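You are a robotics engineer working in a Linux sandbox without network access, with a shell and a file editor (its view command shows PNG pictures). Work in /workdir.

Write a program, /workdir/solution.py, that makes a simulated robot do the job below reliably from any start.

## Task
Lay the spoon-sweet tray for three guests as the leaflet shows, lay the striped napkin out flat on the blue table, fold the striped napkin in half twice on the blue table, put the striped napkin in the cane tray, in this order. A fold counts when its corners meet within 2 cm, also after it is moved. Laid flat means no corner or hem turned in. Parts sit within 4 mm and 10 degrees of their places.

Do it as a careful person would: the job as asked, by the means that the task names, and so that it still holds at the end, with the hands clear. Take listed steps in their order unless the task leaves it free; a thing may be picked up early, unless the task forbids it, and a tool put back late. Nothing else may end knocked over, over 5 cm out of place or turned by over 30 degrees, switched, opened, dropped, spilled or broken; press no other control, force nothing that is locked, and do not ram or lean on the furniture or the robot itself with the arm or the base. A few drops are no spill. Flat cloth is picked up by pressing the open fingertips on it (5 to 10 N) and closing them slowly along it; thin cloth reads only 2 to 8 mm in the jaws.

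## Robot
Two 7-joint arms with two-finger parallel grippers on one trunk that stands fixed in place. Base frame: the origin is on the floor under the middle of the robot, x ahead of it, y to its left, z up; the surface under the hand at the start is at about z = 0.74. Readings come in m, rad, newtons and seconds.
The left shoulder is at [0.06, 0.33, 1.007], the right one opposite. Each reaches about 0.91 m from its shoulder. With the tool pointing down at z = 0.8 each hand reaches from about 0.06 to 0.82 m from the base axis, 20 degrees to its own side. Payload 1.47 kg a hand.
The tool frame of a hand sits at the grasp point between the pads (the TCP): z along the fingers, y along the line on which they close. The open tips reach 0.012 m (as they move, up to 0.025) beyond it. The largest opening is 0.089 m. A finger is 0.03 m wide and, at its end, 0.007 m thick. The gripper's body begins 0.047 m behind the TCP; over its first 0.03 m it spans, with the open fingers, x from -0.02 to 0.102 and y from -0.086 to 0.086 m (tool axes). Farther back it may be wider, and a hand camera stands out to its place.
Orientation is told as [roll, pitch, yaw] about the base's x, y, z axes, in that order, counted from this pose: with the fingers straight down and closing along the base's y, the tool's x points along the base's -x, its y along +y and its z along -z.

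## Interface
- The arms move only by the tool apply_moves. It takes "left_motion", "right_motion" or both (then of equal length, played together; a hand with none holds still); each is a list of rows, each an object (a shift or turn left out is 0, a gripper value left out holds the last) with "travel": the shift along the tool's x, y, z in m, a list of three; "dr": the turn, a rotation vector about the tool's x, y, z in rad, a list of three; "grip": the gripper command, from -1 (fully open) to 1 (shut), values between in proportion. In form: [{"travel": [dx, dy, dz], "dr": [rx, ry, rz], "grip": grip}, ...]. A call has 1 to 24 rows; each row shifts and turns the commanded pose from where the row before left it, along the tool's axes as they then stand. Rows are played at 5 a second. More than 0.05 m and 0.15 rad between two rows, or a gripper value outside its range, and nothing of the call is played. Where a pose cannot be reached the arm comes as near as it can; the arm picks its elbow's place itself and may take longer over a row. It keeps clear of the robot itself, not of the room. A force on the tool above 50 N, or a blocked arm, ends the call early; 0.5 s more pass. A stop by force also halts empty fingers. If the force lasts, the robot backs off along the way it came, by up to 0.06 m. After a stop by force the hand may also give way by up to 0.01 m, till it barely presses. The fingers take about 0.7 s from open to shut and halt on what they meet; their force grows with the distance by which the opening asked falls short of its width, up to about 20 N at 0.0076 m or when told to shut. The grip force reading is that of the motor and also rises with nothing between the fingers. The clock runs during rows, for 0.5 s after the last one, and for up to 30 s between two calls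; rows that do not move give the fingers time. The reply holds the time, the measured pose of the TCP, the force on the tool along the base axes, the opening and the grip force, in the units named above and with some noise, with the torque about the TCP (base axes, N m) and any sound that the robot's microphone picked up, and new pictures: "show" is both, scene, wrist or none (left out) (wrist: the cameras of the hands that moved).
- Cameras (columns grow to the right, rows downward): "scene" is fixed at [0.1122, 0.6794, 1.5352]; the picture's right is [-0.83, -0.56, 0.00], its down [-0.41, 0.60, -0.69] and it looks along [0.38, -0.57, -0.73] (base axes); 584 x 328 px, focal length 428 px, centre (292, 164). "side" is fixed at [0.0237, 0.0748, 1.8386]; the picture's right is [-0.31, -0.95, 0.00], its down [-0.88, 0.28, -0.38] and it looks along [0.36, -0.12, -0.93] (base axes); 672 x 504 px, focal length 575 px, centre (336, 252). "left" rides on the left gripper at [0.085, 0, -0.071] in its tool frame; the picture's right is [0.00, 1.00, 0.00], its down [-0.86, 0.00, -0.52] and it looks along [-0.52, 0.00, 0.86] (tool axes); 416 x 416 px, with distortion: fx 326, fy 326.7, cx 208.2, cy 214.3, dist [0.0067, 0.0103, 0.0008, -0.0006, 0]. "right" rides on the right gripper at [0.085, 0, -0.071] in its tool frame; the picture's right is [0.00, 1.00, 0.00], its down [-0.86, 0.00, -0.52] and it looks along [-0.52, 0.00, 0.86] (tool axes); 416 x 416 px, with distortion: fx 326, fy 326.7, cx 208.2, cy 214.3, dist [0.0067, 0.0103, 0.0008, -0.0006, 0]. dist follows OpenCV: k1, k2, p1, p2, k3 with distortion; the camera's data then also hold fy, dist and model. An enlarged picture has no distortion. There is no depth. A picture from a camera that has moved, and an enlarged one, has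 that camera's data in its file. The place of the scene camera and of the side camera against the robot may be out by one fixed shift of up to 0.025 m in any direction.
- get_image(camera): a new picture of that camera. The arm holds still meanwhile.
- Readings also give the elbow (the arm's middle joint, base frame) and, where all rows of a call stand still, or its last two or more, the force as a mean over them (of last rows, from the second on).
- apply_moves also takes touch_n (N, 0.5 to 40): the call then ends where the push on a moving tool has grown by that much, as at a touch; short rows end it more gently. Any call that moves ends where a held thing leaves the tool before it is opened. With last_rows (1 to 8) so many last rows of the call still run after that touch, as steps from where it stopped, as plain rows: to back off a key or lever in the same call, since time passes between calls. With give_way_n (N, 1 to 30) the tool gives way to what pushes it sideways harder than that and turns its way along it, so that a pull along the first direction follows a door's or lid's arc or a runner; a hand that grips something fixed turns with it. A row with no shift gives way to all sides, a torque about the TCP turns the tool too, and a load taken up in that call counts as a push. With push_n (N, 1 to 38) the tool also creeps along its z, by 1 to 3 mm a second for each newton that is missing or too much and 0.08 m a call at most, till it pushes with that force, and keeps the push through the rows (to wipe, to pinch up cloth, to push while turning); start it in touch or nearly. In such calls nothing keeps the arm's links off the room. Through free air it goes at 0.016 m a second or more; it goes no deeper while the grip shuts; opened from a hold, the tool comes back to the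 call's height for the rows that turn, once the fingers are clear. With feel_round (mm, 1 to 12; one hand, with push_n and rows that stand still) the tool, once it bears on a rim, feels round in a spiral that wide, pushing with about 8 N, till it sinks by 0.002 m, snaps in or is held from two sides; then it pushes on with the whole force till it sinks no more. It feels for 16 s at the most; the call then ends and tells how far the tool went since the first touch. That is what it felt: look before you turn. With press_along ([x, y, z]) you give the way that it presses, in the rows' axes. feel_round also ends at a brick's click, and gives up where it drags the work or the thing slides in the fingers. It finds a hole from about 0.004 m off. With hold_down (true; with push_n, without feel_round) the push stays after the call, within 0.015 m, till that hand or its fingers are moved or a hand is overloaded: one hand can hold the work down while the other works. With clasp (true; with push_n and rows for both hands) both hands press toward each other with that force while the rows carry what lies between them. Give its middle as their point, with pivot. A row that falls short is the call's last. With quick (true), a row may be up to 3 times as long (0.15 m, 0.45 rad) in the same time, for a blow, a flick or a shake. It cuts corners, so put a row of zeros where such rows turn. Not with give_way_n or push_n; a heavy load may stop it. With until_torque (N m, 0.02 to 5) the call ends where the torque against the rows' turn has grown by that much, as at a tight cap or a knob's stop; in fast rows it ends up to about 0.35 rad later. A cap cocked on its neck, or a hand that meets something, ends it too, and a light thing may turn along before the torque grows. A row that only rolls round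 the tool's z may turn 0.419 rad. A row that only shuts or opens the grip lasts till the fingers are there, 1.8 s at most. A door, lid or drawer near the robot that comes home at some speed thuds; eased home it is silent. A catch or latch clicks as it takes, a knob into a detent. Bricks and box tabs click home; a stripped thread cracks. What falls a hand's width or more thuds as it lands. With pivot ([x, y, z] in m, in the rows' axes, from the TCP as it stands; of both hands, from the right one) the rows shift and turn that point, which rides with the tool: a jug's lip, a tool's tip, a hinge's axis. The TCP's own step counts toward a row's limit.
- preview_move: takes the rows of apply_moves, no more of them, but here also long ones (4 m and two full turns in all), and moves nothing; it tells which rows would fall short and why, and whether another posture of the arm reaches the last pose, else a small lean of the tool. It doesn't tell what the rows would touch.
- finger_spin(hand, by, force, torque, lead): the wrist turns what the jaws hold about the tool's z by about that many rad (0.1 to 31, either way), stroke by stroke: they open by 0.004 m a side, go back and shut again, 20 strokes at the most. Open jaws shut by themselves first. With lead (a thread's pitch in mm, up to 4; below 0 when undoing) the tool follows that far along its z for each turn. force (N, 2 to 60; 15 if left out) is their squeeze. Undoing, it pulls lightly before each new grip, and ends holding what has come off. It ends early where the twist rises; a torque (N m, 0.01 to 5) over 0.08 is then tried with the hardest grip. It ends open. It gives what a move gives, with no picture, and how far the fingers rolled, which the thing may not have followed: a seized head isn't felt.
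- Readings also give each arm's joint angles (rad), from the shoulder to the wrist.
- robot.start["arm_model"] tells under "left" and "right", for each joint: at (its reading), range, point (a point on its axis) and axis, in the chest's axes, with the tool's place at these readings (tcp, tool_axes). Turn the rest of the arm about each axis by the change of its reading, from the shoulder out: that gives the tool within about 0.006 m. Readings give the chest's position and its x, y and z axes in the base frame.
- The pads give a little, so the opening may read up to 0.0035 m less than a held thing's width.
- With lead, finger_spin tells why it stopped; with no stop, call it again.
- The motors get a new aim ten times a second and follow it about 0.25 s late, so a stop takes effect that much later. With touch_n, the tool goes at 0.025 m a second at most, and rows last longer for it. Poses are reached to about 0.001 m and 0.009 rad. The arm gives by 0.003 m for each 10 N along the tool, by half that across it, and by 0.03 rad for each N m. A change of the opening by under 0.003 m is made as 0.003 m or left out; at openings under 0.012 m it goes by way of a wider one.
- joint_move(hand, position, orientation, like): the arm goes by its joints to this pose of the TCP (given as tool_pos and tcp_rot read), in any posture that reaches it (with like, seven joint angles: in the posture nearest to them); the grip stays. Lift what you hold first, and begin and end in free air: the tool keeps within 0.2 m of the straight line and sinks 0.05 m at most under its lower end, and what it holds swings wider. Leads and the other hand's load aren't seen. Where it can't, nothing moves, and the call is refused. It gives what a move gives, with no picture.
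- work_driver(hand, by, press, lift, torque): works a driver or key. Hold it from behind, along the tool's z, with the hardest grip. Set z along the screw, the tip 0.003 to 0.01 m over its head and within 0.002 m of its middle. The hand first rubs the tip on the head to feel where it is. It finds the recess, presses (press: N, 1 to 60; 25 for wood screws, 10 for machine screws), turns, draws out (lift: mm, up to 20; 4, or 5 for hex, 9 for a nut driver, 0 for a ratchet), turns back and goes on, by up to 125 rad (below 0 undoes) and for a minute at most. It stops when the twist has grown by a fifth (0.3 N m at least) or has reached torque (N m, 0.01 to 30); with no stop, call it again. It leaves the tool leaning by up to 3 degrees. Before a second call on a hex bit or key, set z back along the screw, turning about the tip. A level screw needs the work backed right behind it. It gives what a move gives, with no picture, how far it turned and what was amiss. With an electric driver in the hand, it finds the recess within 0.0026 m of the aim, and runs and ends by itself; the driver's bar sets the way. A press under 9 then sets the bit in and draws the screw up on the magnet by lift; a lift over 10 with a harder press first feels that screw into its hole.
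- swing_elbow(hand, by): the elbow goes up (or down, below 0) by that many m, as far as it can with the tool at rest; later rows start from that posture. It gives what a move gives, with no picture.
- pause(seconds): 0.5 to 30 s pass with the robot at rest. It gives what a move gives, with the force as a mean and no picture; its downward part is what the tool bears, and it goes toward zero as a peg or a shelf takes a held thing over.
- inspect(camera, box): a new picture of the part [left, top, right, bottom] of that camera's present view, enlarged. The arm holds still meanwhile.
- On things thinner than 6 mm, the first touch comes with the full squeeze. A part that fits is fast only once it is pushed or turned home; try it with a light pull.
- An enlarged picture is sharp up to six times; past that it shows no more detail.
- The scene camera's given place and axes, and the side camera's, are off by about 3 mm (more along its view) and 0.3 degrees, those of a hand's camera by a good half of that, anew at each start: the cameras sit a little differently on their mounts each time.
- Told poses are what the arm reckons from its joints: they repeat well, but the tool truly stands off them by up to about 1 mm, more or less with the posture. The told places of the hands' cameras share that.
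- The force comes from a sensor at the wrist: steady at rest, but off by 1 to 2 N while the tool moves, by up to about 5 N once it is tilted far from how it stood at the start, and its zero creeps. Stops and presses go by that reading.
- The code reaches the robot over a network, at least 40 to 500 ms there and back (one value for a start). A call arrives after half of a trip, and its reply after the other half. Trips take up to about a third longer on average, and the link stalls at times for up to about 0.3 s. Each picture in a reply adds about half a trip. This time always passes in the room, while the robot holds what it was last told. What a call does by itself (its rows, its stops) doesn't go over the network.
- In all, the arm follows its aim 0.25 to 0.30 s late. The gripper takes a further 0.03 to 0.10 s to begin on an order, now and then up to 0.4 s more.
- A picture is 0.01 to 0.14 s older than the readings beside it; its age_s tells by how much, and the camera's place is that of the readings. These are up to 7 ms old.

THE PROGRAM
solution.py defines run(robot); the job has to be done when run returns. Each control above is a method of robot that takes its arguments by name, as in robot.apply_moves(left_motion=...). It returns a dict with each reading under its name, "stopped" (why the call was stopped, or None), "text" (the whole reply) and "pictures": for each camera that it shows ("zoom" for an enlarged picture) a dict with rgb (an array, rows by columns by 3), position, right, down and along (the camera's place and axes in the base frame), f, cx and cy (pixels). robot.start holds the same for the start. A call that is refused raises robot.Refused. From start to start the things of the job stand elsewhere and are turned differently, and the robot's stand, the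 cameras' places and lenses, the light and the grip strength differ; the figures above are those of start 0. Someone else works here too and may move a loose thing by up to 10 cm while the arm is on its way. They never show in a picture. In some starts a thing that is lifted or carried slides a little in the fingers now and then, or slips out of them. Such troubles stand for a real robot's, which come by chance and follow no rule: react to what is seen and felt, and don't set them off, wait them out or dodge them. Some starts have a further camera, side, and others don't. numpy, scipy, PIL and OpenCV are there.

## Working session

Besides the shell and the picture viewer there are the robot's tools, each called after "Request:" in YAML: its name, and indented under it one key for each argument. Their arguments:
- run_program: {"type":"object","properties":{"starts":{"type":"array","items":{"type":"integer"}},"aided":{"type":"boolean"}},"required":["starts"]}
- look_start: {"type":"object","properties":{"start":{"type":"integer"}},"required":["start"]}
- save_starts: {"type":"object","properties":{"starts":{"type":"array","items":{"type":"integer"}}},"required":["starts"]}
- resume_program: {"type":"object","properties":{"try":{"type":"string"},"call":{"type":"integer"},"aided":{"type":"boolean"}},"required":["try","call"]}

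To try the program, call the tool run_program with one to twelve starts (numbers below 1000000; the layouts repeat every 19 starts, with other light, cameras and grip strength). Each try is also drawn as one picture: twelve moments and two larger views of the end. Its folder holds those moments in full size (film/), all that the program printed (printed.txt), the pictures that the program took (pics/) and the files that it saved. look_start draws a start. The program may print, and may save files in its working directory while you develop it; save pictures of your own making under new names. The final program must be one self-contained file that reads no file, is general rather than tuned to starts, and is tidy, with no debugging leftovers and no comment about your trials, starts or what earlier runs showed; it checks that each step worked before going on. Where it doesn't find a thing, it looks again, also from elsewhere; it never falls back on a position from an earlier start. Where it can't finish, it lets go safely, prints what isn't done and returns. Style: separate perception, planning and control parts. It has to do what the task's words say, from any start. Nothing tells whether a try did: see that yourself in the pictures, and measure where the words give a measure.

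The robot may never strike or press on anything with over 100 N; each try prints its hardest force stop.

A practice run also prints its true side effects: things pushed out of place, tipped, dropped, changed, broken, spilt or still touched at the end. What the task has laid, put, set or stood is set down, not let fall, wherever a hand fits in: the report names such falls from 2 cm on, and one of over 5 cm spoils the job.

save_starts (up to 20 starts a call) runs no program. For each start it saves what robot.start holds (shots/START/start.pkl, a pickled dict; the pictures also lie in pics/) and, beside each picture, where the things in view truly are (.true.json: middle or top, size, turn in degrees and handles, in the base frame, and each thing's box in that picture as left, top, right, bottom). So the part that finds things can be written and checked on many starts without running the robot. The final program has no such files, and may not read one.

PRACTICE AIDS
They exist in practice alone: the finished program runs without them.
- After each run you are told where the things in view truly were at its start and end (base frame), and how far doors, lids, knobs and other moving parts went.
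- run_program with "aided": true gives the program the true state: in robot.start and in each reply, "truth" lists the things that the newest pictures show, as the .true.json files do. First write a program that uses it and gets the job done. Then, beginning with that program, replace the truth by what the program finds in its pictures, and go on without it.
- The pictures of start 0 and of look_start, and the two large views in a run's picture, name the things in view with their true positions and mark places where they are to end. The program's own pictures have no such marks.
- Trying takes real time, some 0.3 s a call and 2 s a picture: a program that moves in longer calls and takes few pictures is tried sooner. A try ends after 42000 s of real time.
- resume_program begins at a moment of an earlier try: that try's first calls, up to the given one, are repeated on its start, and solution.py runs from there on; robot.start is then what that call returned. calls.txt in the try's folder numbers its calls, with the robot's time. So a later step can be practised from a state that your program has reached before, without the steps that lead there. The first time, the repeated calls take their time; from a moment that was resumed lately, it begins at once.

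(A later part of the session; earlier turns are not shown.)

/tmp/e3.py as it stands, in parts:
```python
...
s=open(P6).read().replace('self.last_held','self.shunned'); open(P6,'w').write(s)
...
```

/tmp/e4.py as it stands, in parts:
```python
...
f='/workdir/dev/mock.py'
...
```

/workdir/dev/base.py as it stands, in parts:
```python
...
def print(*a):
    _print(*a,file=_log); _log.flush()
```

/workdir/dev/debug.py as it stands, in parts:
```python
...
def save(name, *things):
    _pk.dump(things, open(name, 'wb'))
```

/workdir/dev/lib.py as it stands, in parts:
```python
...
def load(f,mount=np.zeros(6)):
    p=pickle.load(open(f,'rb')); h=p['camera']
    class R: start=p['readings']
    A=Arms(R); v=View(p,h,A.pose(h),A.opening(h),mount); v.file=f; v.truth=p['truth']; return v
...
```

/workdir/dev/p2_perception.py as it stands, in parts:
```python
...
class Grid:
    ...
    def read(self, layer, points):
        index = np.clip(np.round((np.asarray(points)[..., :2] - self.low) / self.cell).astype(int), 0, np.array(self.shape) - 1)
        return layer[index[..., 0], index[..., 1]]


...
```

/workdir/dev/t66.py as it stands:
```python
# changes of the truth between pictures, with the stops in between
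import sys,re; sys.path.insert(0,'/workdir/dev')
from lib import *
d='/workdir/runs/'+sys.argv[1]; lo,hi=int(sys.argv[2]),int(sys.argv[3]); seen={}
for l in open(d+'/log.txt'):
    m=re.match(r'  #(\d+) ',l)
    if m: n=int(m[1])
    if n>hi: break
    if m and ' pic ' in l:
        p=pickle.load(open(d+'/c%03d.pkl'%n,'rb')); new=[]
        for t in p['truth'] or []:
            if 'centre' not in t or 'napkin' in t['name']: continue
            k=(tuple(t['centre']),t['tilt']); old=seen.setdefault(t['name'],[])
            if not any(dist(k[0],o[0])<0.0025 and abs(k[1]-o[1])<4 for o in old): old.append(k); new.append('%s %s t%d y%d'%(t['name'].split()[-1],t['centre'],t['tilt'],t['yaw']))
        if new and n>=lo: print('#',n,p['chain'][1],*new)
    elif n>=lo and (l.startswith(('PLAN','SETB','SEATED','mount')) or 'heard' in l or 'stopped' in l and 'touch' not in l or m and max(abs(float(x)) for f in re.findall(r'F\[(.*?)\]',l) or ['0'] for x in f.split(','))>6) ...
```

```bash
cd /workdir/dev; cat > t77.py <<'E'
# fork rocking: travel back (minus opening) vs outcome
import re,glob,numpy as np
out=[]
for d in sorted(glob.glob('/workdir/runs/06[56]*')):
    rows=[]; prev=set()
    L=open(d+'/log.txt').read().split('\n')
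    for l in L:
        m=re.match(r'  #\d+ \S+ (\S+) [LR] P\((\S+) (\S+) h(\S+) y(\S+) l(\S+),(\S+)\) F\[(.*?)\] w(\S+)',l)
        if m and ('rock' in m[1]) and float(m[4])<0.125: rows.append((float(m[2]),float(m[3]),float(m[5]),*eval(m[8])[:2],float(m[9]),float(m[6]),float(m[7])))
        if l.startswith('FORKS held'): rows=[]
        if l.startswith('FORKS done') and rows:
            R=np.array(rows); rows=[]; a=np.array([-np.sin(R[0,2]),np.cos(R[0,2])]); s=(R[:,:2]-R[0,:2])@a*1000; f=-(R[:,3:5]-R[0,3:5])@a
            k=s.argmax(); stop=s[k]-f[k]/4; back=s[k:].min(); w=R[k+1,5]*1000
            cur=re.findall(r"'x(\S+) y(\S+) yaw\S+ tilt(\d+)'",l); cur={round(float(x)/24):(y,t) for x,y,t in cur}
            new=[v for kk,v in cur.items() if kk not in prev]; prev=set(cur)
            sign=1
            if new: out.append((round(stop-back-w,1),d[-3:],new[0][1],'lean%.1f'%np.hypot(*R[0,6:8])))
for o in sorted(out): print(*o,end=' | ')
E
python3 t77.py
```

```text
-3.2 281 5 lean0.0 | -2.9 281 0 lean0.0 | -2.9 284 1 lean0.0 | -2.9 284 1 lean0.0 | -2.9 290 6 lean0.0 | -2.7 286 6 lean0.0 | -2.4 287 0 lean0.0 | -2.2 280 0 lean0.0 | -2.2 285 1 lean0.0 | -2.1 289 1 lean0.0 | -1.8 285 1 lean0.0 | -1.8 291 6 lean0.0 | -1.6 280 4 lean0.0 | -1.6 285 1 lean0.0 | -1.5 287 1 lean0.0 | -1.5 291 1 lean0.0 | -1.4 281 1 lean0.0 | -1.4 286 1 lean0.0 | -1.4 290 1 lean0.0 | -1.3 286 4 lean0.0 | -1.3 288 5 lean0.0 | -1.2 280 1 lean0.0 | -1.1 289 2 lean0.0 | -1.1 291 1 lean0.0 | -0.7 284 1 lean0.0 | -0.6 287 2 lean0.0 | -0.4 290 1 lean0.0 | -0.3 296 2 lean0.0 | -0.3 299 3 lean0.0 | -0.2 289 2 lean0.0 | -0.2 295 2 lean0.0 | -0.1 294 3 lean0.0 | -0.1 300 3 lean0.0 | 0.1 298 2 lean0.0 | 0.1 302 6 lean0.0 | 0.2 297 3 lean0.0 | 0.2 301 2 lean0.0 | 0.2 309 2 lean0.0 | 0.3 295 6 lean0.0 | 0.3 296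 3 lean0.0 | 0.3 297 3 lean0.0 | 0.4 298 2 lean0.0 | 0.4 302 2 lean0.0 | 0.5 294 2 lean0.0 | 0.5 299 6 lean0.0 | 0.5 301 3 lean0.0 | 0.6 293 6 lean0.0 | 0.8 300 3 lean0.0 | 0.8 302 3 lean0.0 | 0.8 309 6 lean0.0 | 0.9 297 3 lean0.0 | 1.0 292 6 lean0.0 | 1.0 293 6 lean0.0 | 1.0 298 6 lean0.0 | 1.0 301 6 lean0.0 | 1.1 300 6 lean0.0 | 1.2 292 6 lean0.0 | 1.2 296 6 lean0.0 | 1.3 299 6 lean0.0 | 1.5 294 6 lean0.0 | 1.5 295 6 lean0.0 | 1.9 292 6 lean0.0 | 2.1 309 6 lean0.0 | 2.4 293 6 lean0.0 | 
```

```bash
cd /workdir/dev; grep -n "def _rock" -A32 ../runs/065_start280/solution.py | head -50; grep -n 'FORKS stop' -A8 ../runs/065_start280/log.txt | head -22 | cut -c1-170; grep -n "def fork_foot" -A26 p2_perception.py; grep -n "^FORK\|FORK =" -A3 p2_perception.py p1_geometry.py| head -20
```

```text
2517:def _rock(self, hand):
2518-    arms = self.arms; pose = arms.pose(hand); across = unit(pose.R[:2, 1]); forks(self, 'held')
2519-    arms.set_opening([hand], 0.0245, rows=4); forks(self, 'open')
2520-    def step(d, speed):
2521-        arms.play({hand: arms.rows({hand: [pose.moved(across * d)]}, speed)[hand] + [STILL] * 3})
2522-        return (arms.pose(hand).xy - pose.xy) @ across, arms.force(hand)[:2] @ across
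2523-    out = [step(0.005, 0.02)]
2524-    for d in np.arange(0.010, 0.0195, 0.001):
2525-        out.append(step(d, 0.015))
2526-        if abs(out[-1][1] - out[0][1]) > 2.0: break
2527-    note('ROCK w%.1f' % (1000 * arms.opening(hand)), 'y+ is tray %+.0f' % (across @ turn2(self.scene.tray.yaw)[:, 1]), 'slot %.1f' % (1000 * (self.scene.rack().xy - pose.xy) @ across), ' '.join('%.1f:%.1f' % (1000 * a, f - out[0][1]) for a, f in out)); forks(self, 'stop')
2528-    a, f = step(out[-1][0] - 0.0245, 0.02); note('BACK %.1f:%.1f' % (1000 * a, f - out[0][1]))
2529-    arms.go(hand, pose, speed=0.03); self.bench.let_go(hand, 0.0245); forks(self, 'done')
2530-TrayLayer.rock_fork = _rock
2531-def run(robot):
2532-    B = Bench(robot); B.survey(); T = TrayLayer(B)
2533-    try: T.lay(); note('TRAY DONE', robot.n)
2534-    except Trouble as t: note('TROUBLE', t)
2535-    B.stand_down(); forks(T, 'end')
2536-
2537-# ---- debug wrapper (not in the final program)
2538-import pickle as _pk, time as _time, builtins as _bi, traceback as _tb
2539-_log = open('log.txt', 'w'); _T0 = _time.time()
2540-def note(*a):
2541-    if a and a[0] == 'HANG':
2542-        if OPT.get('watch'):
2543-            r = a[1]; A = Arms(r); A.readings = r.last; m = (A.pose('left').p + A.pose('right').p) / 2 - [0, 0, 0.14]; p = _SPY[0].start0
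2544-            d = m - p['position']; u = p['cx'] + p['f'] * (d @ p['right']) / (d @ p['along']); v = p['cy'] + p['f'] * (d @ p['down']) / (d @ p['along'])
2545-            try: r.inspect(camera='scene', box=[int(max(u - 85, 0)), int(max(v - 85, 0)), int(min(u + 85, 584)), int(min(v + 85, 328))]); note('SNAP hang', r.n)
2546-            except Exception as e: note(e)
2547-        return
2548-    if a and a[0] == 'CLOTH':
2549-        c = a[1]; t = [t for t in _SPY[0].truth or [] if t['name'] == 'striped napkin']; C = np.array(t[0]['own_corners']) if t else None
615:FORKS stop [0.49 0.22] ['x-24 y-4.2 yaw0 tilt6']
616-  #498 t939/1114 step<_rock<stand_fork L P(0.4741 0.1384 h0.1126 y1.72 l0.00,0.01) F[-0.8,-0.5,-0.3] w0.0248 g0
617-BACK -8.9:-0.0
618-  #499 t940/1116 _rock<stand_fork<persist L P(0.4647 0.1377 h0.1127 y1.72 l0.00,0.01) F[-0.8,-0.7,0.0] w0.0248 g0
619-  #500 t941/1118 set_opening<let_go<_rock L P(0.4650 0.1378 h0.1129 y1.72 l0.00,0.01) F[-0.5,-0.8,0.1] w0.0248 g0
620-  #501 t943/1119 let_go<_rock<stand_fork L P(0.4654 0.1378 h0.1528 y1.72 l0.00,0.01) F[-0.9,-0.5,0.2] w0.0248 g0
621-  #502 t944/1120 let_go<_rock<stand_fork L P(0.4654 0.1378 h0.2074 y1.72 l-0.00,0.00) F[-0.8,-0.3,0.0] w0.0248 g0
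622-  #503 pic scene forks<_rock<stand_fork
623-FORKS done [0.49 0.22] ['x-25 y-4.0 yaw0 tilt4']
--
692:FORKS stop [0.49 0.22] ['x-1 y-4.4 yaw0 tilt6', 'x-24 y-4.2 yaw0 tilt6']
693-  #559 t1019/1200 step<_rock<stand_fork L P(0.4761 0.1175 h0.1110 y1.71 l0.00,-0.00) F[-0.8,-0.7,0.0] w0.0248 g0
694-BACK -8.0:0.1
695-  #560 t1020/1201 _rock<stand_fork<persist L P(0.4680 0.1154 h0.1123 y1.71 l0.00,-0.00) F[-0.7,-0.7,0.2] w0.0248 g0
696-  #561 t1021/1202 set_opening<let_go<_rock L P(0.4682 0.1155 h0.1123 y1.71 l0.00,-0.00) F[-0.9,-0.8,0.3] w0.0248 g0
697-  #562 t1023/1203 let_go<_rock<stand_fork L P(0.4684 0.1155 h0.1521 y1.71 l0.00,-0.00) F[-0.9,-1.0,0.0] w0.0248 g0
698-  #563 t1024/1203 let_go<_rock<stand_fork L P(0.4685 0.1158 h0.2080 y1.71 l-0.00,-0.00) F[-1.1,-1.0,0.0] w0.0248 g0
699-  #564 pic scene forks<_rock<stand_fork
700-FORKS done [0.49 0.22] ['x-0 y0.6 yaw0 tilt0', 'x-24 y-4.2 yaw0 tilt6']
--
741:FORKS stop [0.49 0.22] ['x-0 y0.6 yaw0 tilt0', 'x-24 y-5.1 yaw0 tilt6', 'x23 y-4.8 yaw0 tilt6']
742-  #596 t1073/1252 step<_rock<stand_fork L P(0.4807 0.0925 h0.1123 y1.71 l-0.00,0.01) F[-1.0,-0.7,0.2] w0.0248 g0
371:def fork_foot(view, foot):
372-    """Where the foot of a held fork is in the tool's frame, from the streak that its tines make against the table.
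373-    None if there is no such streak, or anything else behind it."""
374-    grid = Grid((-0.012, -0.008), (0.014, 0.008), 0.0002)
375-    colour, _ = view.sample(view.tool.p + np.dstack([grid.xy, np.full(grid.shape, foot[2])]) @ view.tool.R.T)
376-    odd = ndimage.gaussian_filter(np.linalg.norm(colour - np.median(colour, 1, keepdims=True), axis=-1), 1.5)
377-    ridge, behind = odd[:, 20:-20].max(1), max(odd[:, :12].max(), odd[:, -12:].max(), odd[-10:].max())
378-    if behind > 0.17 or ridge[:10].max() < behind + 0.03:
379-        return None
380-    faint = np.flatnonzero(ridge > max(behind + 0.02, 0.08))[-1]
381-    end = np.flatnonzero(ridge > 0.5 * ridge[max(faint - 15, 0):faint + 1].max())[-1]
382-    return np.array([grid.xy[end, 0, 0] - TINES_REACH, grid.xy[0, odd[max(end - 15, 0):end + 1].sum(0).argmax(), 1], foot[2]])
383-
384-
385-def box_round(points):
386-    """The smallest rectangle round points of the table."""
387-    centre, size, angle = cv2.minAreaRect(points.astype(np.float32))
388-    return Thing(Kind("box", np.array(size) / 2, 0.0, 0.0), np.array(centre), np.radians(angle))
389-
390-
391-def is_table(colour):
392-    return (np.abs(colour @ WARMTH) < 0.22) & (np.abs(colour @ [-0.5, 1.0, -0.5]) < 0.12)
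393-
394-
395-def find_table(views, grid):
396-    """The table top, as the box around the largest patch of its colour."""
397-    blue = ndimage.binary_opening(colour_field(views, grid, 0.0, is_table) > 0.7, iterations=3)
p2_perception.py:189:FORK = Kind("fork", (0.0, 0.004), 0.0055, 0.104, period=np.pi)
p2_perception.py:190:FORK_FOOT_IN_BLOCK, FORK_FOOT_IN_RACK, TINES_REACH = 0.008, 0.016, 0.0036
p2_perception.py-191-SEATS = [(kind, place) for kind in (JAR, GLASS, DISH) for place in POCKETS[kind.name]]
p2_perception.py-192-STOOD_UP = {FALLEN_JAR: JAR, FALLEN_GLASS: GLASS}
p2_perception.py-193-
```

```bash
cd /workdir/dev; cat > t78.py <<'E'
import pickle,sys,re
d='/workdir/runs/065_start280'
for n in (488,490,497,503,564):
    try: p=pickle.load(open(d+'/c%03d.pkl'%n,'rb'))
    except Exception as e: print(n,e); continue
    print(n,[t for t in p['truth'] if 'fork' in t['name'] and 'block' not in t['name']][:3])
E
python3 t78.py | cut -c1-900; grep -n "pic" ../runs/066_start293/log.txt | sed -n 30,50p | cut -c1-100
```

```text
488 [Errno 2] No such file or directory: '/workdir/runs/065_start280/c488.pkl'
490 [Errno 2] No such file or directory: '/workdir/runs/065_start280/c490.pkl'
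497 [{'name': 'sweet fork', 'centre': [0.461, 0.14, 0.808], 'size': [0.011, 0.011, 0.104], 'yaw': 98.0, 'tilt': 6, 'foot_top_z': [0.756, 0.86]}, {'name': 'sweet fork', 'centre': [0.236, 0.147, 0.8], 'size': [0.011, 0.011, 0.104], 'yaw': -67.0, 'tilt': 3, 'foot_top_z': [0.748, 0.852]}, {'name': 'sweet fork', 'centre': [0.25, 0.127, 0.8], 'size': [0.011, 0.011, 0.104], 'yaw': -67.0, 'tilt': 3, 'foot_top_z': [0.748, 0.852]}]
503 [{'name': 'sweet fork', 'centre': [0.461, 0.141, 0.808], 'size': [0.011, 0.011, 0.104], 'yaw': 98.0, 'tilt': 4, 'foot_top_z': [0.756, 0.86]}, {'name': 'sweet fork', 'centre': [0.236, 0.147, 0.8], 'size': [0.011, 0.011, 0.104], 'yaw': -67.0, 'tilt': 3, 'foot_top_z': [0.748, 0.852]}, {'name': 'sweet fork', 'centre': [0.25, 0.127, 0.8], 'size': [0.011, 0.011, 0.104], 'yaw': -67.0, 'tilt': 3, 'foot_top_z': [0.748, 0.852]}]
564 [{'name': 'sweet fork', 'centre': [0.461, 0.14, 0.808], 'size': [0.011, 0.011, 0.104], 'yaw': 98.0, 'tilt': 6, 'foot_top_z': [0.756, 0.86]}, {'name': 'sweet fork', 'centre': [0.236, 0.147, 0.8], 'size': [0.011, 0.011, 0.104], 'yaw': -67.0, 'tilt': 3, 'foot_top_z': [0.748, 0.852]}, {'name': 'sweet fork', 'centre': [0.469, 0.117, 0.808], 'size': [0.011, 0.011, 0.104], 'yaw': -82.0, 'tilt': 0, 'foot_top_z': [0.756, 0.86]}]
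76:  #61 t124/204 travel<hover_over<pick L P(0.4966 0.2719 h0.1654 y3.05 l0.00,-0.00) F[-0.2,0.2,0.1
77:  #62 pic left look<hover_over<pick
79:  #63 t125/206 pick<_pick2<seat_part L P(0.4978 0.2744 h0.1043 y3.05 l-0.00,0.00) F[0.3,0.1,0.2] 
80:  #64 t126/207 settle<pick<_pick2 L P(0.4962 0.2731 h0.1041 y3.05 l-0.00,0.00) F[0.0,-0.1,0.2] w0
81:  #65 t128/208 pick<_pick2<seat_part L P(0.4976 0.2731 h0.0696 y3.06 l-0.00,0.00) F[-0.2,0.1,0.1]
82:  #66 t130/209 settle<pick<_pick2 L P(0.4969 0.2743 h0.0706 y3.06 l-0.00,0.00) F[0.0,0.1,0.1] w0.
83:  #67 t131/210 settle<pick<_pick2 L P(0.4960 0.2735 h0.0696 y3.06 l-0.00,0.00) F[-0.1,-0.1,0.1] w
84:  #68 t132/211 settle<pick<_pick2 L P(0.4977 0.2735 h0.0710 y3.06 l-0.00,0.00) F[-0.1,0.1,0.2] w0
85:  #69 t133/211 settle<pick<_pick2 L P(0.4968 0.2746 h0.0696 y3.06 l-0.00,0.00) F[-0.1,-0.1,0.2] w
86:  #70 t135/214 set_opening<pick<_pick2 L P(0.4969 0.2746 h0.0698 y3.06 l-0.00,0.00) F[-0.1,0.0,0.
89:  #73 pic left look<aim<put
101:  #83 pic left look<seat_part<persist
104:PLAN glass Transfer(hand='left', tilt=0.0, pick=P(0.6239 0.4396 h0.0701 y3.32 l-0.00,-0.00), pla
105:  #84 t159/238 travel<hover_over<pick L P(0.6233 0.4398 h0.1647 y3.32 l0.00,-0.00) F[-0.1,0.1,0.
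106:  #85 pic left look<hover_over<pick
109:  #86 t161/240 pick<_pick2<seat_part L P(0.6243 0.4404 h0.1051 y3.32 l0.00,-0.00) F[-0.3,0.0,0.5
110:  #87 t163/241 pick<_pick2<seat_part L P(0.6236 0.4392 h0.0695 y3.32 l-0.00,0.00) F[-0.3,-0.1,0.
111:  #88 t164/242 settle<pick<_pick2 L P(0.6232 0.4403 h0.0695 y3.32 l-0.00,0.00) F[0.0,0.1,0.2] w0
112:  #89 t165/243 settle<pick<_pick2 L P(0.6247 0.4397 h0.0703 y3.32 l-0.00,0.00) F[-0.3,0.0,0.2] w
113:  #90 t166/243 settle<pick<_pick2 L P(0.6233 0.4404 h0.0703 y3.32 l-0.00,0.00) F[-0.2,0.1,0.1] w
114:  #91 t167/244 settle<pick<_pick2 L P(0.6236 0.4393 h0.0703 y3.32 l-0.00,0.00) F[-0.3,0.2,0.1] w
```

```bash
cd /workdir/dev; cat > t78.py <<'E'
import pickle,sys,re,numpy as np
from PIL import Image
ims=[]
for s in (293,297):
    d='/workdir/runs/066_start%d'%s
    L=open(d+'/log.txt').read().split('\n'); k=[i for i,l in enumerate(L) if l.startswith('ROCK')][-1]
    ns=[(int(re.match(r'  #(\d+)',l)[1]),l) for l in L[:k] if ' pic ' in l and 'scene' not in l]
    for n,l in [x for x in ns if 'hover' in x[1]][-1:]+[x for x in ns if 'look<aim' in x[1]][-1:]:
        ims.append(pickle.load(open(d+'/c%03d.pkl'%n,'rb'))['rgb'])
Image.fromarray(np.hstack(ims)).save('/workdir/v/a.png')
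E
python3 t78.py
```

```text
(no output)
```

View /workdir/v/a.png

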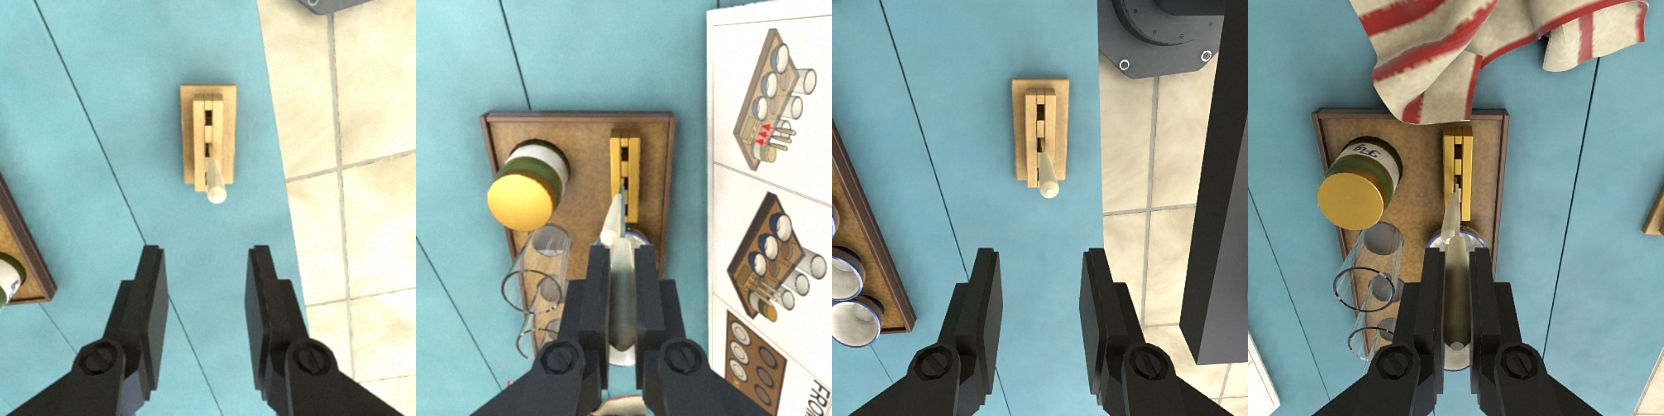

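```bash
cd /workdir/dev; sed -n 1,370p p2_perception.py
```

```text
# ======================================================================================
# Perception
# ======================================================================================

BRIGHTNESS = np.array([1.0, 1.0, 1.0]) / 3
WARMTH = np.array([1.0, 0.0, -1.0])
TABLE_TINT = np.array([-0.27, 0.0, 0.03])


class View:
    """A hand camera's picture in log colours, with the table's colour as zero.
    `tint` stands in for that colour where the picture shows too little of the table."""

    def __init__(self, picture, hand, tool, opening, mount, tint=TABLE_TINT):
        self.picture, self.hand, self.tool = picture, hand, tool
        self.remount(mount)
        rgb = np.log(picture["rgb"].astype(np.float32) + 8)
        self.clear = np.ones(rgb.shape[:2], np.uint8)
        for side in (-1, 1):
            self.hide(tool.p + finger_corners(opening, side) @ tool.R.T)
        teal = rgb[..., 1] - rgb[..., 0]
        blue = (teal > 0.08) & (rgb[..., 2] - rgb[..., 0] > -0.08) & (self.clear > 0)
        if blue.sum() > 2000:
            table = np.median(rgb[blue & (teal > np.percentile(teal[blue], 75) - 0.08)], 0)
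        else:
            table = np.median(rgb[..., 1]) + tint
        self.colour, self.tint = (rgb - table).astype(np.float32), table - table[1]

    def remount(self, mount):
        """Corrects the told camera place by a shift and a turn in the camera's own axes."""
        told = np.array([self.picture[axis] for axis in ("right", "down", "along")]).T
        self.eye = np.array(self.picture["position"]) + told @ mount[:3]
        self.axes = told @ rotation(mount[3:])

    def project(self, points):
        """Pixel columns and rows of points; far outside the picture for points behind the camera."""
        p = self.picture
        local = (np.asarray(points, float) - self.eye) @ self.axes
        depth = np.maximum(local[..., 2], 1e-3)
        x, y = local[..., 0] / depth, local[..., 1] / depth
        k1, k2, p1, p2, _ = p.get("dist", np.zeros(5))
        r2 = np.minimum(x * x + y * y, 1.5)
        gain = 1 + k1 * r2 + k2 * r2 * r2
        x, y = x * gain + 2 * p1 * x * y + p2 * (r2 + 2 * x * x), y * gain + p1 * (r2 + 2 * y * y) + 2 * p2 * x * y
        uv = np.stack([p["cx"] + p["f"] * x, p["cy"] + p.get("fy", p["f"]) * y], -1) - 0.5
        return np.where(local[..., 2:] > 1e-3, np.clip(uv, -5000, 5000), -5000)

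    def hide(self, corners):
        """Marks the part of the picture that a body with these corners covers."""
        corners = corners[(corners - self.eye) @ self.axes[:, 2] > 0.01]
        if len(corners) > 2:
            cv2.fillConvexPoly(self.clear, cv2.convexHull(self.project(corners).round().astype(np.int32)), 0)

    def without(self, things):
        """The same view with all that these things cover hidden."""
        view = copy.copy(self)
        view.clear = self.clear.copy()
        for thing in things:
            view.hide(thing.corners(0.002))
        return view

    def sees(self, points):
        """The share of these points that is in sight."""
        return self.sample(np.reshape(points, (1, -1, 3)))[1].mean()

    def sample(self, points):
        """Colours at a two-dimensional array of points, and where they are in sight."""
        uv = self.project(points).astype(np.float32)
        colour = cv2.remap(self.colour, uv, None, cv2.INTER_LINEAR, borderMode=cv2.BORDER_REPLICATE)
        return colour, cv2.remap(self.clear, uv, None, cv2.INTER_NEAREST) > 0


def finger_corners(opening, side):
    tip = tip_length(opening)
    return np.array([[x, side * (opening / 2 + y), tip - z] for x in (-0.017, 0.017)
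                     for y, z in ((-0.001, -0.002), (0.009, -0.002), (-0.001, 0.045), (0.03, 0.045))])


@dataclass
class Edge:
    """A level edge of a thing, in the thing's frame. `contrast` weighs the colours so that they rise outward.
    An edge that tops a `wall` is sharp only where that wall faces away from the camera."""
    points: np.ndarray
    normals: np.ndarray
    contrast: np.ndarray
    height: float
    wall: bool = False


def rings(circles, contrast, height, count=32):
    normals = heading(np.arange(count) * 2 * np.pi / count).T
    return Edge(np.vstack([np.array([x, y]) + r * normals for x, y, r in circles]),
                np.tile(normals, (len(circles), 1)), np.array(contrast), height)


def frames(centres, half, contrast, height, spacing, wall=False):
    points, normals = [], []
    for centre, axis, side in itertools.product(centres, (0, 1), (-1, 1)):
        normal = side * np.eye(2)[axis]
        count = max(2, round(2 * half[1 - axis] / spacing))
        for along in np.linspace(-1, 1, count + 2)[1:-1] * half[1 - axis]:
            points.append(np.array(centre) + normal * half[axis] + np.eye(2)[1 - axis] * along)
            normals.append(normal)
    return Edge(np.array(points), np.array(normals), np.array(contrast), height, wall)


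def lines(stretches, contrast, height):
    """An edge of straight stretches, each with its middle, its normal and half of its length."""
    points = [np.add(middle, turn2(np.pi / 2) @ normal * along) for middle, normal, half in stretches
              for along in np.linspace(-half, half, 8)]
    return Edge(np.array(points), np.repeat([normal for _, normal, _ in stretches], 8, 0), np.array(contrast), height)


@dataclass(eq=False)
class Kind:
    """What one kind of thing looks like, and the room it takes: a box with rounded corners."""
    name: str
    half: tuple
    radius: float
    height: float
    warmth: tuple = (0.0, 0.0)
    least_match: float = 0.5
    period: float = 0.0
    edges: list = field(default_factory=list)


@dataclass(eq=False)
class Thing:
    kind: Kind
    xy: np.ndarray
    yaw: float = 0.0
    lift: float = 0.0
    score: float = 0.0

    def outward(self, points):
        """Points of the thing's frame in the base frame."""
        return self.xy + np.asarray(points) @ turn2(self.yaw).T

    def inward(self, points):
        return (np.asarray(points)[..., :2] - self.xy) @ turn2(self.yaw)

    def gap(self, points):
        """Level distance of points from the thing; below zero inside it."""
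        over = np.abs(self.inward(points)) - self.kind.half
        return np.linalg.norm(np.maximum(over, 0), axis=-1) + np.minimum(over.max(-1), 0) - self.kind.radius

    def corners(self, margin=0.0):
        around = heading(np.arange(0.5, 12) * np.pi / 6).T
        outline = self.outward(np.sign(around) * self.kind.half + around * (self.kind.radius + margin))
        return np.vstack([lifted(outline, self.lift + h) for h in (0.0, self.kind.height + margin)])


CORK_TOP, POCKET_FLOOR, RACK_TOP = 0.016, 0.008, 0.042
POCKETS = {"jar": [(0.1, 0.0359)],
           "glass": [(x, 0.0359) for x in (0.025, -0.04, -0.105)],
           "dish": [(x, -0.0341) for x in (0.025, -0.04, -0.105)]}
POCKET_RADIUS = {"jar": 0.0258, "glass": 0.0211, "dish": 0.0191}
SLOTS = [(-0.024, 0.0), (0.0, 0.0), (0.024, 0.0)]
RACK_AT = np.array([0.0991, -0.0357])
LIGHTER, COOLER = np.array([0.5, 0.5, 0.0]), np.array([-0.7, 0.0, 0.7])

TRAY = Kind("serving tray", (0.145, 0.075), 0.0, 0.022, (0.5, 3.0), 0.3, 2 * np.pi,
            [rings([(*xy, POCKET_RADIUS[name]) for name in POCKETS for xy in POCKETS[name]], LIGHTER, CORK_TOP, count=20),
             frames([(0, 0)], (0.1446, 0.0747), (-0.4, 0.0, 1.0), 0.0208, 0.008, wall=True),
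             frames([RACK_AT], (0.0357, 0.0107), (0.0, -1.0, 0.15), RACK_TOP - 0.0004, 0.004),
             frames(RACK_AT + SLOTS, (0.0051, 0.0025), LIGHTER, RACK_TOP, 0.003)])
JAR = Kind("jar", (0, 0), 0.0245, 0.068, (0.7, 3.0), 0.3, 0.0, [rings([(0, 0, 0.0225)], (-0.9, 0.0, 0.1), 0.0675)])
GLASS = Kind("glass", (0, 0), 0.024, 0.075, (-0.25, 0.4), 0.2, 0.0,
             [rings([(0, 0, 0.0218)], -LIGHTER, 0.075), rings([(0, 0, 0.0239)], LIGHTER, 0.075)])
DISH = Kind("dish", (0, 0), 0.029, 0.032, (0.22, 0.95), 0.4, 0.0, [rings([(0, 0, 0.0263)], (-0.9, -0.3, 0.5), 0.0313)])
BLOCK = Kind("fork block", (0.042, 0.022), 0.0, 0.034, (0.6, 3.0), 0.35, np.pi,
             [frames([(0, 0)], (0.042, 0.022), COOLER, 0.0074, 0.003)])
BASKET = Kind("cane tray", (0.095, 0.095), 0.0, 0.022, (0.35, 3.0), 0.5, np.pi / 2,
              [frames([(0, 0)], (0.095, 0.095), COOLER, 0.022, 0.008, wall=True)])
LEAFLET = Kind("leaflet", (0.1, 0.21), 0.0, 0.0, (0.25, 3.0), 0.25, 2 * np.pi,
               [Edge(np.array([(-0.1, y) for y in np.linspace(-0.205, 0.205, 60)]), np.tile((-1.0, 0.0), (60, 1)),
                     np.array([-0.2, -0.4, -0.4]), 0.002)])
RACK = Kind("rack", (0.036, 0.0105), 0.0, RACK_TOP, period=np.pi,
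            edges=[frames([(0, 0)], (0.0357, 0.0107), (0.0, -1.0, 0.15), RACK_TOP - 0.0004, 0.004),
                   frames(SLOTS, (0.0051, 0.0025), LIGHTER, RACK_TOP, 0.003)])
POCKET = {name: Kind("pocket", (0, 0), radius, CORK_TOP, edges=[rings([(0, 0, radius)], LIGHTER, CORK_TOP)])
          for name, radius in POCKET_RADIUS.items()}
FALLEN_GLASS = Kind("fallen glass", (0.0375, 0.022), 0.0, 0.044, least_match=0.09, period=np.pi)
FALLEN_JAR = Kind("fallen jar", (0.034, 0.0245), 0.0, 0.049, (0.2, 3.0), 0.25, 2 * np.pi,
                  [lines([((x, y * 0.0245), (0, y), 0.006) for x in (-0.026, 0.016) for y in (-1, 1)], LIGHTER, 0.0245),
                   lines([((x, 0), (way, 0), 0.014) for x, way in ((-0.016, 1), (0.01, -1), (0.023, 1))], LIGHTER, 0.045)])
FORK = Kind("fork", (0.0, 0.004), 0.0055, 0.104, period=np.pi)
FORK_FOOT_IN_BLOCK, FORK_FOOT_IN_RACK, TINES_REACH = 0.008, 0.016, 0.0036
SEATS = [(kind, place) for kind in (JAR, GLASS, DISH) for place in POCKETS[kind.name]]
STOOD_UP = {FALLEN_JAR: JAR, FALLEN_GLASS: GLASS}


class Grid:
    """Square cells over a part of the table; rows run along x."""

    def __init__(self, low, high, cell):
        self.low, self.cell = np.array(low, float), cell
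        self.shape = tuple(np.ceil((np.array(high) - low) / cell).astype(int))
        self.xy = self.low + np.moveaxis(np.indices(self.shape), 0, -1) * cell

    @staticmethod
    def around(xy, reach, cell):
        return Grid(np.array(xy) - reach, np.array(xy) + reach, cell)

    def read(self, layer, points):
        index = np.clip(np.round((np.asarray(points)[..., :2] - self.low) / self.cell).astype(int), 0, np.array(self.shape) - 1)
        return layer[index[..., 0], index[..., 1]]


def edge_field(views, grid, edge, lift):
    """The direction of an edge's colour step at each cell, as the mean over the views that see the cell."""
    total, count = np.zeros(grid.shape + (2,), np.float32), np.zeros(grid.shape, np.float32)
    for view in views:
        colour, seen = view.sample(lifted(grid.xy, lift + edge.height))
        shade = (colour @ edge.contrast).astype(np.float32)
        step = np.stack([cv2.Sobel(shade, -1, 0, 1), cv2.Sobel(shade, -1, 1, 0)], -1) / 4
        seen = cv2.erode(seen.astype(np.uint8), None)
        total += step * (seen / np.sqrt((step ** 2).sum(-1) + 0.12 ** 2))[..., None]
        count += seen
    return total / np.maximum(count, 1)[..., None]


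def colour_field(views, grid, height, test):
    """At each cell, the share of the views seeing it in which its colour passes a test."""
    total, count = np.zeros(grid.shape, np.float32), np.zeros(grid.shape, np.float32)
    for view in views:
        colour, seen = view.sample(lifted(grid.xy, height))
        total += seen * test(colour)
        count += seen
    return total / np.maximum(count, 1)


def streak_field(views, grid, heights):
    """How much narrow light streaks run through each cell, and their way as a doubled angle."""
    total, count = np.zeros(grid.shape, np.complex64), np.zeros(grid.shape, np.float32)
    for view in views:
        colour, seen = view.sample(lifted(grid.xy, heights))
        light = cv2.morphologyEx(colour, cv2.MORPH_TOPHAT, cv2.getStructuringElement(cv2.MORPH_ELLIPSE, (11, 11))).min(-1)
        step = (cv2.Sobel(light, -1, 0, 1) + 1j * cv2.Sobel(light, -1, 1, 0)) / 4
        seen = cv2.erode(seen.astype(np.uint8), None)
        total -= seen * step ** 2 / (np.abs(step) ** 2 + 0.06 ** 2)
        count += seen
    return total / np.maximum(count, 1)


def gather(layer, offsets, weights, cell):
    """At each cell, the weighted mean of a layer at these offsets from it."""
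    cells = np.round(offsets / cell).astype(int)
    middle = np.abs(cells).max()
    kernel = np.zeros((2 * middle + 1,) * 2, np.float32)
    np.add.at(kernel, tuple(cells.T + middle), weights / len(cells))
    return cv2.filter2D(layer, -1, kernel, borderType=cv2.BORDER_CONSTANT)


def find(views, kind, grid, ground, count=1, yaws=None, taken=(), lift=0.0):
    """The places on a ground, best first, where a kind's edges and colour match and no `taken` thing stands."""
    edges = kind.edges[:2]
    coolest, warmest = (-3.0, 3.0) if kind is GLASS and lift else kind.warmth
    if yaws is None:
        yaws = np.arange(0, max(kind.period, 1e-6), 1.5 * grid.cell / (np.hypot(*kind.half) + kind.radius))
    fields = [edge_field(views, grid, edge, lift) for edge in edges]
    top = colour_field(views, grid, lift + kind.height, lambda c: (c @ WARMTH > coolest) & (c @ WARMTH < warmest))
    spots = np.mgrid[-1:1:7j, -1:1:7j].reshape(2, -1).T * (0.7 * np.array(kind.half) + 0.55 * kind.radius)
    best, best_yaw = np.zeros(grid.shape), np.zeros(grid.shape)
    for yaw in yaws:
        turn = turn2(yaw)
        score = sum(gather(steps[..., axis], edge.points @ turn.T, edge.normals @ turn[axis], grid.cell)
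                    for edge, steps in zip(edges, fields) for axis in (0, 1)) / len(edges)
        score *= gather(top, spots @ turn.T, 1.0, grid.cell)
        best_yaw[score > best] = yaw
        best = np.maximum(best, score)
    if ground:
        best[ground.gap(grid.xy) > 0.005] = 0
    found = []
    while len(found) < count:
        for thing in (*taken, *found[-1:]):
            best[thing.gap(grid.xy) < 0.7 * (min(kind.half) + kind.radius)] = 0
        cell = np.unravel_index(best.argmax(), grid.shape)
        if best[cell] < kind.least_match * (0.65 if lift else 1):
            break
        found.append(fit(views, Thing(kind, grid.xy[cell], best_yaw[cell], lift)))
        found[-1].match = best[cell]
    return found


def find_fallen_glass(views, grid, tray, table):
    """Where light streaks run side by side for the length of a glass and no farther, on the table or on the tray."""
    def band(layer, yaw, first, last):
        return gather(layer, patch(np.arange(first, last, 0.002), np.linspace(-0.02, 0.02, 21)) @ turn2(yaw).T, 1.0, grid.cell)

    gap = tray.gap(grid.xy)
    warm = ndimage.binary_dilation(colour_field(views, grid, 0.022, lambda colour: colour @ WARMTH > 0.5) > 0.3, iterations=3)
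    streaks = streak_field(views, grid, 0.022 + CORK_TOP * (gap < 0)) * (table.gap(grid.xy) < -0.005) * ((gap < -0.008) | ~warm)
    best, found = FALLEN_GLASS.least_match, []
    for yaw in np.arange(0, np.pi, np.pi / 36):
        along = (streaks * np.exp(-2j * yaw)).real.astype(np.float32)
        halves = band(along, yaw, -0.035, 0.0), band(along, yaw, 0.001, 0.036)
        beyond = np.maximum(band(along, yaw, -0.075, -0.044), 0) + np.maximum(band(along, yaw, 0.045, 0.076), 0)
        score = (4 * np.minimum(*halves) + sum(halves)) / 6 - beyond / 2
        cell = np.unravel_index(score.argmax(), grid.shape)
        if score[cell] > best:
            best, found = score[cell], [Thing(FALLEN_GLASS, grid.xy[cell], yaw, CORK_TOP * (gap[cell] < 0), 0.8)]
            found[0].match = best
    return found


def sight_edges(view, thing, reach):
    """Looks for the thing's edges within reach of where they should be.
    Gives the model's points, normals and heights, the rays on which they were found, and how many are in sight."""
    offsets = np.linspace(-reach, reach, 33)
    pixel = dist(view.eye, lifted(thing.xy, thing.lift + thing.kind.height)) / view.picture["f"]
    blur = max(0.6 * pixel / (offsets[1] - offsets[0]), 0.7)
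    columns, in_sight = [], 0
    for edge in thing.kind.edges:
        points, normals = thing.outward(edge.points), edge.normals @ turn2(thing.yaw).T
        line = lifted(points[:, None] + offsets[:, None] * normals[:, None], thing.lift + edge.height)
        colour, seen = view.sample(line)
        seen = seen.all(1) & ~(edge.wall & (((view.eye[:2] - points) * normals).sum(1) > 0))
        step = ndimage.gaussian_filter1d(colour @ edge.contrast, blur, axis=1, order=1, mode="nearest")
        peak, rows = step.argmax(1), np.arange(len(points))
        good = seen & (peak > 0) & (peak < len(offsets) - 1) & (step[rows, peak] * blur > 0.015)
        rays = (line[rows, peak] - view.eye) @ view.axes
        columns.append([a[good] for a in (edge.points, edge.normals, np.full(len(points), edge.height), rays)])
        in_sight += seen.sum()
    return [np.concatenate(parts) for parts in zip(*columns)], in_sight


def misfit(view, sighting, thing):
    """How far the sighted edges lie outside the thing's, in pixels."""
    points, normals, heights, rays = sighting
    rays = rays @ view.axes.T
    rays = rays * ((TABLE_Z + thing.lift + heights - view.eye[2]) / rays[:, 2])[:, None]
    off = ((thing.inward(view.eye + rays) - points) * normals).sum(1)
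    return off * view.picture["f"] / np.linalg.norm(rays, axis=1)


FREE, UNTURNED = (20, 20, 2), (300, 300, 1000)
MOUNT_TRUST = (2400, 2400, 2400, 1200, 1200, 1200)


def fit(views, guess, reaches=(0.006, 0.003, 0.002), trust=FREE, mount=None):
    """Moves a thing onto its edges in the views; its score is the share of the edge points in sight that agree.
    `trust` weighs the guess's x, y and yaw. With `mount`, the camera's correction is fitted too, in place."""
    def placed(x):
        return Thing(guess.kind, guess.xy + x[:2], guess.yaw + x[2] * (guess.kind.period > 0), guess.lift)

    def misfits(x):
        if mount is not None:
            mount[:] = x[3:]
            for view in views:
                view.remount(mount)
        return np.concatenate([misfit(view, s, placed(x)) for view, (s, _) in zip(views, sightings)])

    def residuals(x, scale):
        off = misfits(x) / scale
        return np.append(scale * np.sign(off) * np.sqrt(np.log1p(off ** 2)), x * prior)

    x = np.concatenate([np.zeros(3), [] if mount is None else mount])
    prior = np.array(trust + MOUNT_TRUST)[:len(x)]
    for reach in reaches:
        sightings = [sight_edges(view, placed(x), reach) for view in views]
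        x = optimize.least_squares(residuals, x, x_scale=1 / prior, args=[max(0.6, 200 * reach)]).x
    thing = placed(x)
    agreeing = (np.abs(misfits(x)) < 1.5).sum()
    thing.score = agreeing / max(sum(n for _, n in sightings), min(40, 0.4 * sum(len(e.points) for e in guess.kind.edges)))
    return thing
```

```bash
cd /workdir/dev; sed -n 395,520p p2_perception.py; grep -n "DOWN dish\|SEATED dish\|CHECK dish" ../runs/066_start297/log.txt; python3 t66.py 066_start297 1 560 | grep -i "dish\|SETB" | cut -c1-200
```

```text
def find_table(views, grid):
    """The table top, as the box around the largest patch of its colour."""
    blue = ndimage.binary_opening(colour_field(views, grid, 0.0, is_table) > 0.7, iterations=3)
    labels, _ = ndimage.label(blue)
    return box_round(grid.xy[labels == np.argmax(np.bincount(labels[blue]))])


class Scene:
    """What is known about the things on the table."""
    AREA, BACK = ((0.12, -0.74), (1.0, 0.82)), ((0.55, -0.45), (1.2, 0.6))

    def __init__(self):
        self.table = self.tray = self.block = self.basket = self.leaflet = self.napkin = None
        self.loose, self.seated = [], []
        self.forks_in_block, self.forks_in_rack = list(SLOTS), []

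    def seat(self, kind, place):
        return Thing(kind, self.tray.outward(place), self.tray.yaw, POCKET_FLOOR)

    def rack(self):
        return Thing(RACK, self.tray.outward(RACK_AT), self.tray.yaw)

    def block_fork(self, slot):
        return Thing(FORK, self.block.outward(slot), self.block.yaw, FORK_FOOT_IN_BLOCK)

    def rack_fork(self, slot):
        return Thing(FORK, self.tray.outward(RACK_AT + slot), self.tray.yaw, FORK_FOOT_IN_RACK)

    def standing(self):
        """The things that stand on the table itself."""
        return [thing for thing in (self.tray, self.basket, self.leaflet, self.block, *self.loose) if thing]

    def upright(self):
        """The parts that can hide something of the tray or the fork block."""
        return (self.loose + [self.seat(*seat) for seat in self.seated]
                + [self.block_fork(slot) for slot in self.forks_in_block if self.block]
                + [self.rack_fork(slot) for slot in self.forks_in_rack])

    def solids(self):
        """All that a hand has to keep clear of."""
        solids = self.upright() + [thing for thing in (self.tray, self.block, self.basket) if thing]
        if self.tray:
            solids.append(self.rack())
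        if self.leaflet:
            solids += [Thing(Kind("leaflet", (0.1 - 0.015 * step, 0.215), 0.0, 0.046 * (step + 1)),
                             self.leaflet.outward((0.015 * step, 0)), self.leaflet.yaw) for step in range(6)]
        return solids

    def missing(self, kind):
        """How many parts of a kind are neither seated nor found elsewhere."""
        kinds = [seat[0] for seat in self.seated] + [STOOD_UP.get(part.kind, part.kind) for part in self.loose]
        return len(POCKETS[kind.name]) - kinds.count(kind)

    def credible(self, part):
        """Tells a true part from a chance likeness and from its picture on the leaflet."""
        return part.score > 0.62 and not (self.leaflet and self.leaflet.gap(part.xy) < 0.03)

    def survey(self, views, strays):
        """Finds all things anew in views from high up, if asked also parts in odd places. Tells whether nothing is missing."""
        def best(kind, cell, count=1, yaws=None):
            return find(views, kind, Grid(*self.AREA, cell), self.table, count, yaws, self.standing())

        self.table = find_table(views, Grid(*self.AREA, 0.004))
        known, self.loose = (self.tray, self.basket, self.leaflet, self.block), []
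        self.tray = self.block = self.basket = self.leaflet = None
        near = None if known[0] is None else known[0].yaw + np.arange(-1, 1, 0.03)
        self.tray = (best(TRAY, 0.003, yaws=near) or known[:1])[0]
        self.basket = (best(BASKET, 0.003) or known[1:2])[0]
        self.leaflet = (find(views, LEAFLET, Grid(*self.BACK, 0.004), None, 1, np.arange(-0.8, 0.8, 0.025), self.standing())
                        or known[2:3])[0]
        near = None if known[3] is None else known[3].yaw + np.arange(-1.5, 1.5, 0.06)
        self.block = (best(BLOCK, 0.002, yaws=near) or known[3:])[0]
        for kind in (JAR, DISH, GLASS):
            found = [part for part in best(kind, 0.0015, self.missing(kind) + 1) if self.credible(part)] if self.missing(kind) else []
            self.loose += found[:self.missing(kind)]
        cloth = Cloth(views, Grid(*self.AREA, 0.002), self)
        self.napkin = cloth.centre if cloth.found else self.napkin
        if not all((self.tray, self.basket, self.block, cloth.found)):
            return False
        for kind in (JAR, DISH, GLASS):
            if strays and self.missing(kind):
                self.loose += self.stray(views, kind)
        return len(self.loose) + len(self.seated) == len(SEATS)

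    def stray(self, views, kind):
        """The likeliest part of a kind that has fallen over or has come to stand on the tray, if there is one."""
        views = [view.without([solid for solid in self.solids() if solid is not self.tray]) for view in views]
        area, tray = Grid(*self.AREA, 0.0015), Grid.around(self.tray.xy, 0.18, 0.0015)
        found = find(views, kind, tray, self.tray, taken=self.upright(), lift=(POCKET_FLOOR + CORK_TOP) / 2)
        if kind is GLASS:
            found += find_fallen_glass(views, area, self.tray, self.table)
        if kind is JAR:
            found += find(views, FALLEN_JAR, area, self.table, 3, taken=[Thing(NAPKIN, self.napkin)])
            found += find(views, FALLEN_JAR, tray, self.tray, lift=CORK_TOP)
        note('STRAY', [(t.kind.name, t.xy, round(t.yaw, 2), round(t.match, 2), round(t.score, 2)) for t in found])
        return sorted(filter(self.credible, found), key=lambda part: part.score)[-1:]

    def refresh(self, view, thing, held=(), least_shift=0.0):
        """Brings a thing up to date from a close view, also if it was moved. Tells whether it was found.
        From a view that is too poor for fine work, shifts under `least_shift` are not believed."""
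        views = [view.without([other for other in (*self.upright(), *held) if other is not thing])]
        if thing.kind is FALLEN_GLASS:
            found = (find_fallen_glass(views, Grid.around(thing.xy, 0.18, 0.0015), self.tray, self.table) or [replace(thing, score=0)])[0]
        else:
            found = fit(views, thing, (0.009, 0.004, 0.002))
        if found.score < 0.7 and thing.kind not in STOOD_UP:
            yaws = thing.yaw + np.arange(-0.8, 0.8, 0.03) if thing.kind.period else None
            grid = Grid.around(thing.xy, 0.15 + np.hypot(*thing.kind.half), 0.003 if thing.kind.half[0] > 0.05 else 0.0015)
            others = [other for other in self.standing() if other is not thing]
            found = max([found, *find(views, thing.kind, grid, self.table, 1, yaws, others)], key=lambda t: t.score)
        note('   refresh', thing.kind.name, found.xy, found.xy - thing.xy, found.yaw - thing.yaw, found.score)
        thing.score, seen = found.score, found.score >= (0.3 if thing.kind is FALLEN_JAR else 0.5)
        if seen and dist(found.xy, thing.xy) >= least_shift:
            thing.xy, thing.yaw, thing.lift = found.xy, found.yaw, found.lift
        return seen

    def align_tray(self, view, landmark, held):
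        """Shifts the tray by what a view shows of one of its pockets or its rack. Tells whether that was seen."""
        found = fit([view.without([*self.upright(), held])], landmark, (0.006, 0.003, 0.0015), UNTURNED)
        note('   align', (found.xy - landmark.xy) * 1000, found.score)
        if found.score >= 0.65:
            self.tray.xy = self.tray.xy + found.xy - landmark.xy
        return found.score >= 0.65
233:DOWN dish 0 [0. 0.] 0.0 0.0109
239:SEATED dish [-1.6758  2.1288] True
254:DOWN dish 0 [0. 0.] 0.0 0.0083
260:SEATED dish [-0.2969  2.2443] True
279:DOWN dish 0 [0. 0.] 0.0 0.0157
287:DOWN dish 1 [ 0.  -1.6] 0.0 0.0153
292:DOWN dish 2 [0.  1.6] 0.0 0.0149
300:DOWN dish 3 [-1.5  0. ] 0.0 0.0146
308:DOWN dish 4 [1.5 0. ] 0.0 0.0151
317:DOWN dish 5 [0. 0.] 0.0 0.015
324:DOWN dish 6 [ 0.  -1.6] 0.0 0.0151
332:DOWN dish 7 [0.  1.6] 0.0 0.0151
336:DOWN dish 8 [-1.5  0. ] 0.0 0.0143
340:DOWN dish 9 [1.5 0. ] 0.0 0.0149
344:DOWN dish 10 [-1.5 -1.6] 0.0 0.0147
348:DOWN dish 11 [-1.5  1.6] 0.0 0.0139
352:DOWN dish 12 [ 1.5 -1.6] 0.0 0.0148
356:DOWN dish 13 [1.5 1.6] 0.0 0.0153
363:DOWN dish 14 [0. 0.] 0.0 0.0143
367:DOWN dish 15 [ 0.  -1.6] 0.0 0.0145
373:DOWN dish 16 [0.  1.6] 0.0 0.014
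381:DOWN dish 17 [-1.5  0. ] 0.0 0.0139
387:DOWN dish 18 [1.5 0. ] 0.0 0.0145
392:DOWN dish 19 [-1.5 -1.6] 0.0 0.0126
400:DOWN dish 20 [-1.5  1.6] 0.0 0.0121
404:DOWN dish 21 [ 1.5 -1.6] 0.0 0.0128
411:DOWN dish 22 [1.5 1.6] 0.0 0.0125
419:DOWN dish 23 [-3.  0.] 0.0 0.0118
427:DOWN dish 24 [3. 0.] 0.0 0.0126
431:DOWN dish 25 [-3.  -1.6] 0.0 0.0149
435:DOWN dish 26 [-3.   1.6] 0.0 0.0114
441:SEATED dish [-0.584   0.7113] True
449:CHECK dish [-1.3678  1.5391] 1.0
450:CHECK dish [-0.0383  1.8323] 1.0
451:CHECK dish [ 0.5644 -2.6947] 0.7419
# 7 survey tray [0.576, 0.188, 0.761] t0 y-91 glass [0.485, 0.5, 0.778] t0 y63 dish [0.655, 0.618, 0.756] t0 y164 fork [0.331, 0.151, 0.8] t3 y-97 glass [0.347, 0.513, 0.778] t0 y-124 dish [0.445, 0.3
SETBACK the jaws missed it
PLAN dish Transfer(hand='left', tilt=0.0, pick=P(0.4446 0.3799 h0.0395 y3.23 l-0.00,-0.00), place=P(0.5410 0.1660 h0.0475 y8.53 l-0.00,0.00), cost=np.float64(1.7334942340389365))
# 178 aim dish [0.541, 0.166, 0.832] t1 y-149
# 188 seat_part dish [0.54, 0.166, 0.764] t0 y-153
SEATED dish [-1.6758  2.1288] True
PLAN dish Transfer(hand='left', tilt=0.0, pick=P(0.3549 0.3685 h0.0395 y3.23 l-0.00,-0.00), place=P(0.5427 0.2307 h0.0475 y8.53 l-0.00,0.00), cost=np.float64(1.9916963396131862))
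# 196 aim dish [0.543, 0.232, 0.831] t0 y107
# 203 seat_part dish [0.543, 0.231, 0.764] t0 y107
SEATED dish [-0.2969  2.2443] True
PLAN dish Transfer(hand='left', tilt=0.0, pick=P(0.6527 0.6184 h0.0395 y3.58 l-0.00,-0.00), place=P(0.5444 0.2958 h0.0475 y8.53 l-0.00,0.00), cost=np.float64(1.7391513492664568))
# 212 aim dish [0.546, 0.295, 0.832] t0 y87
# 246 aim dish [0.544, 0.296, 0.832] t5 y86
# 351 seat_part dish [0.545, 0.294, 0.767] t14 y82
SEATED dish [-0.584   0.7113] True
```

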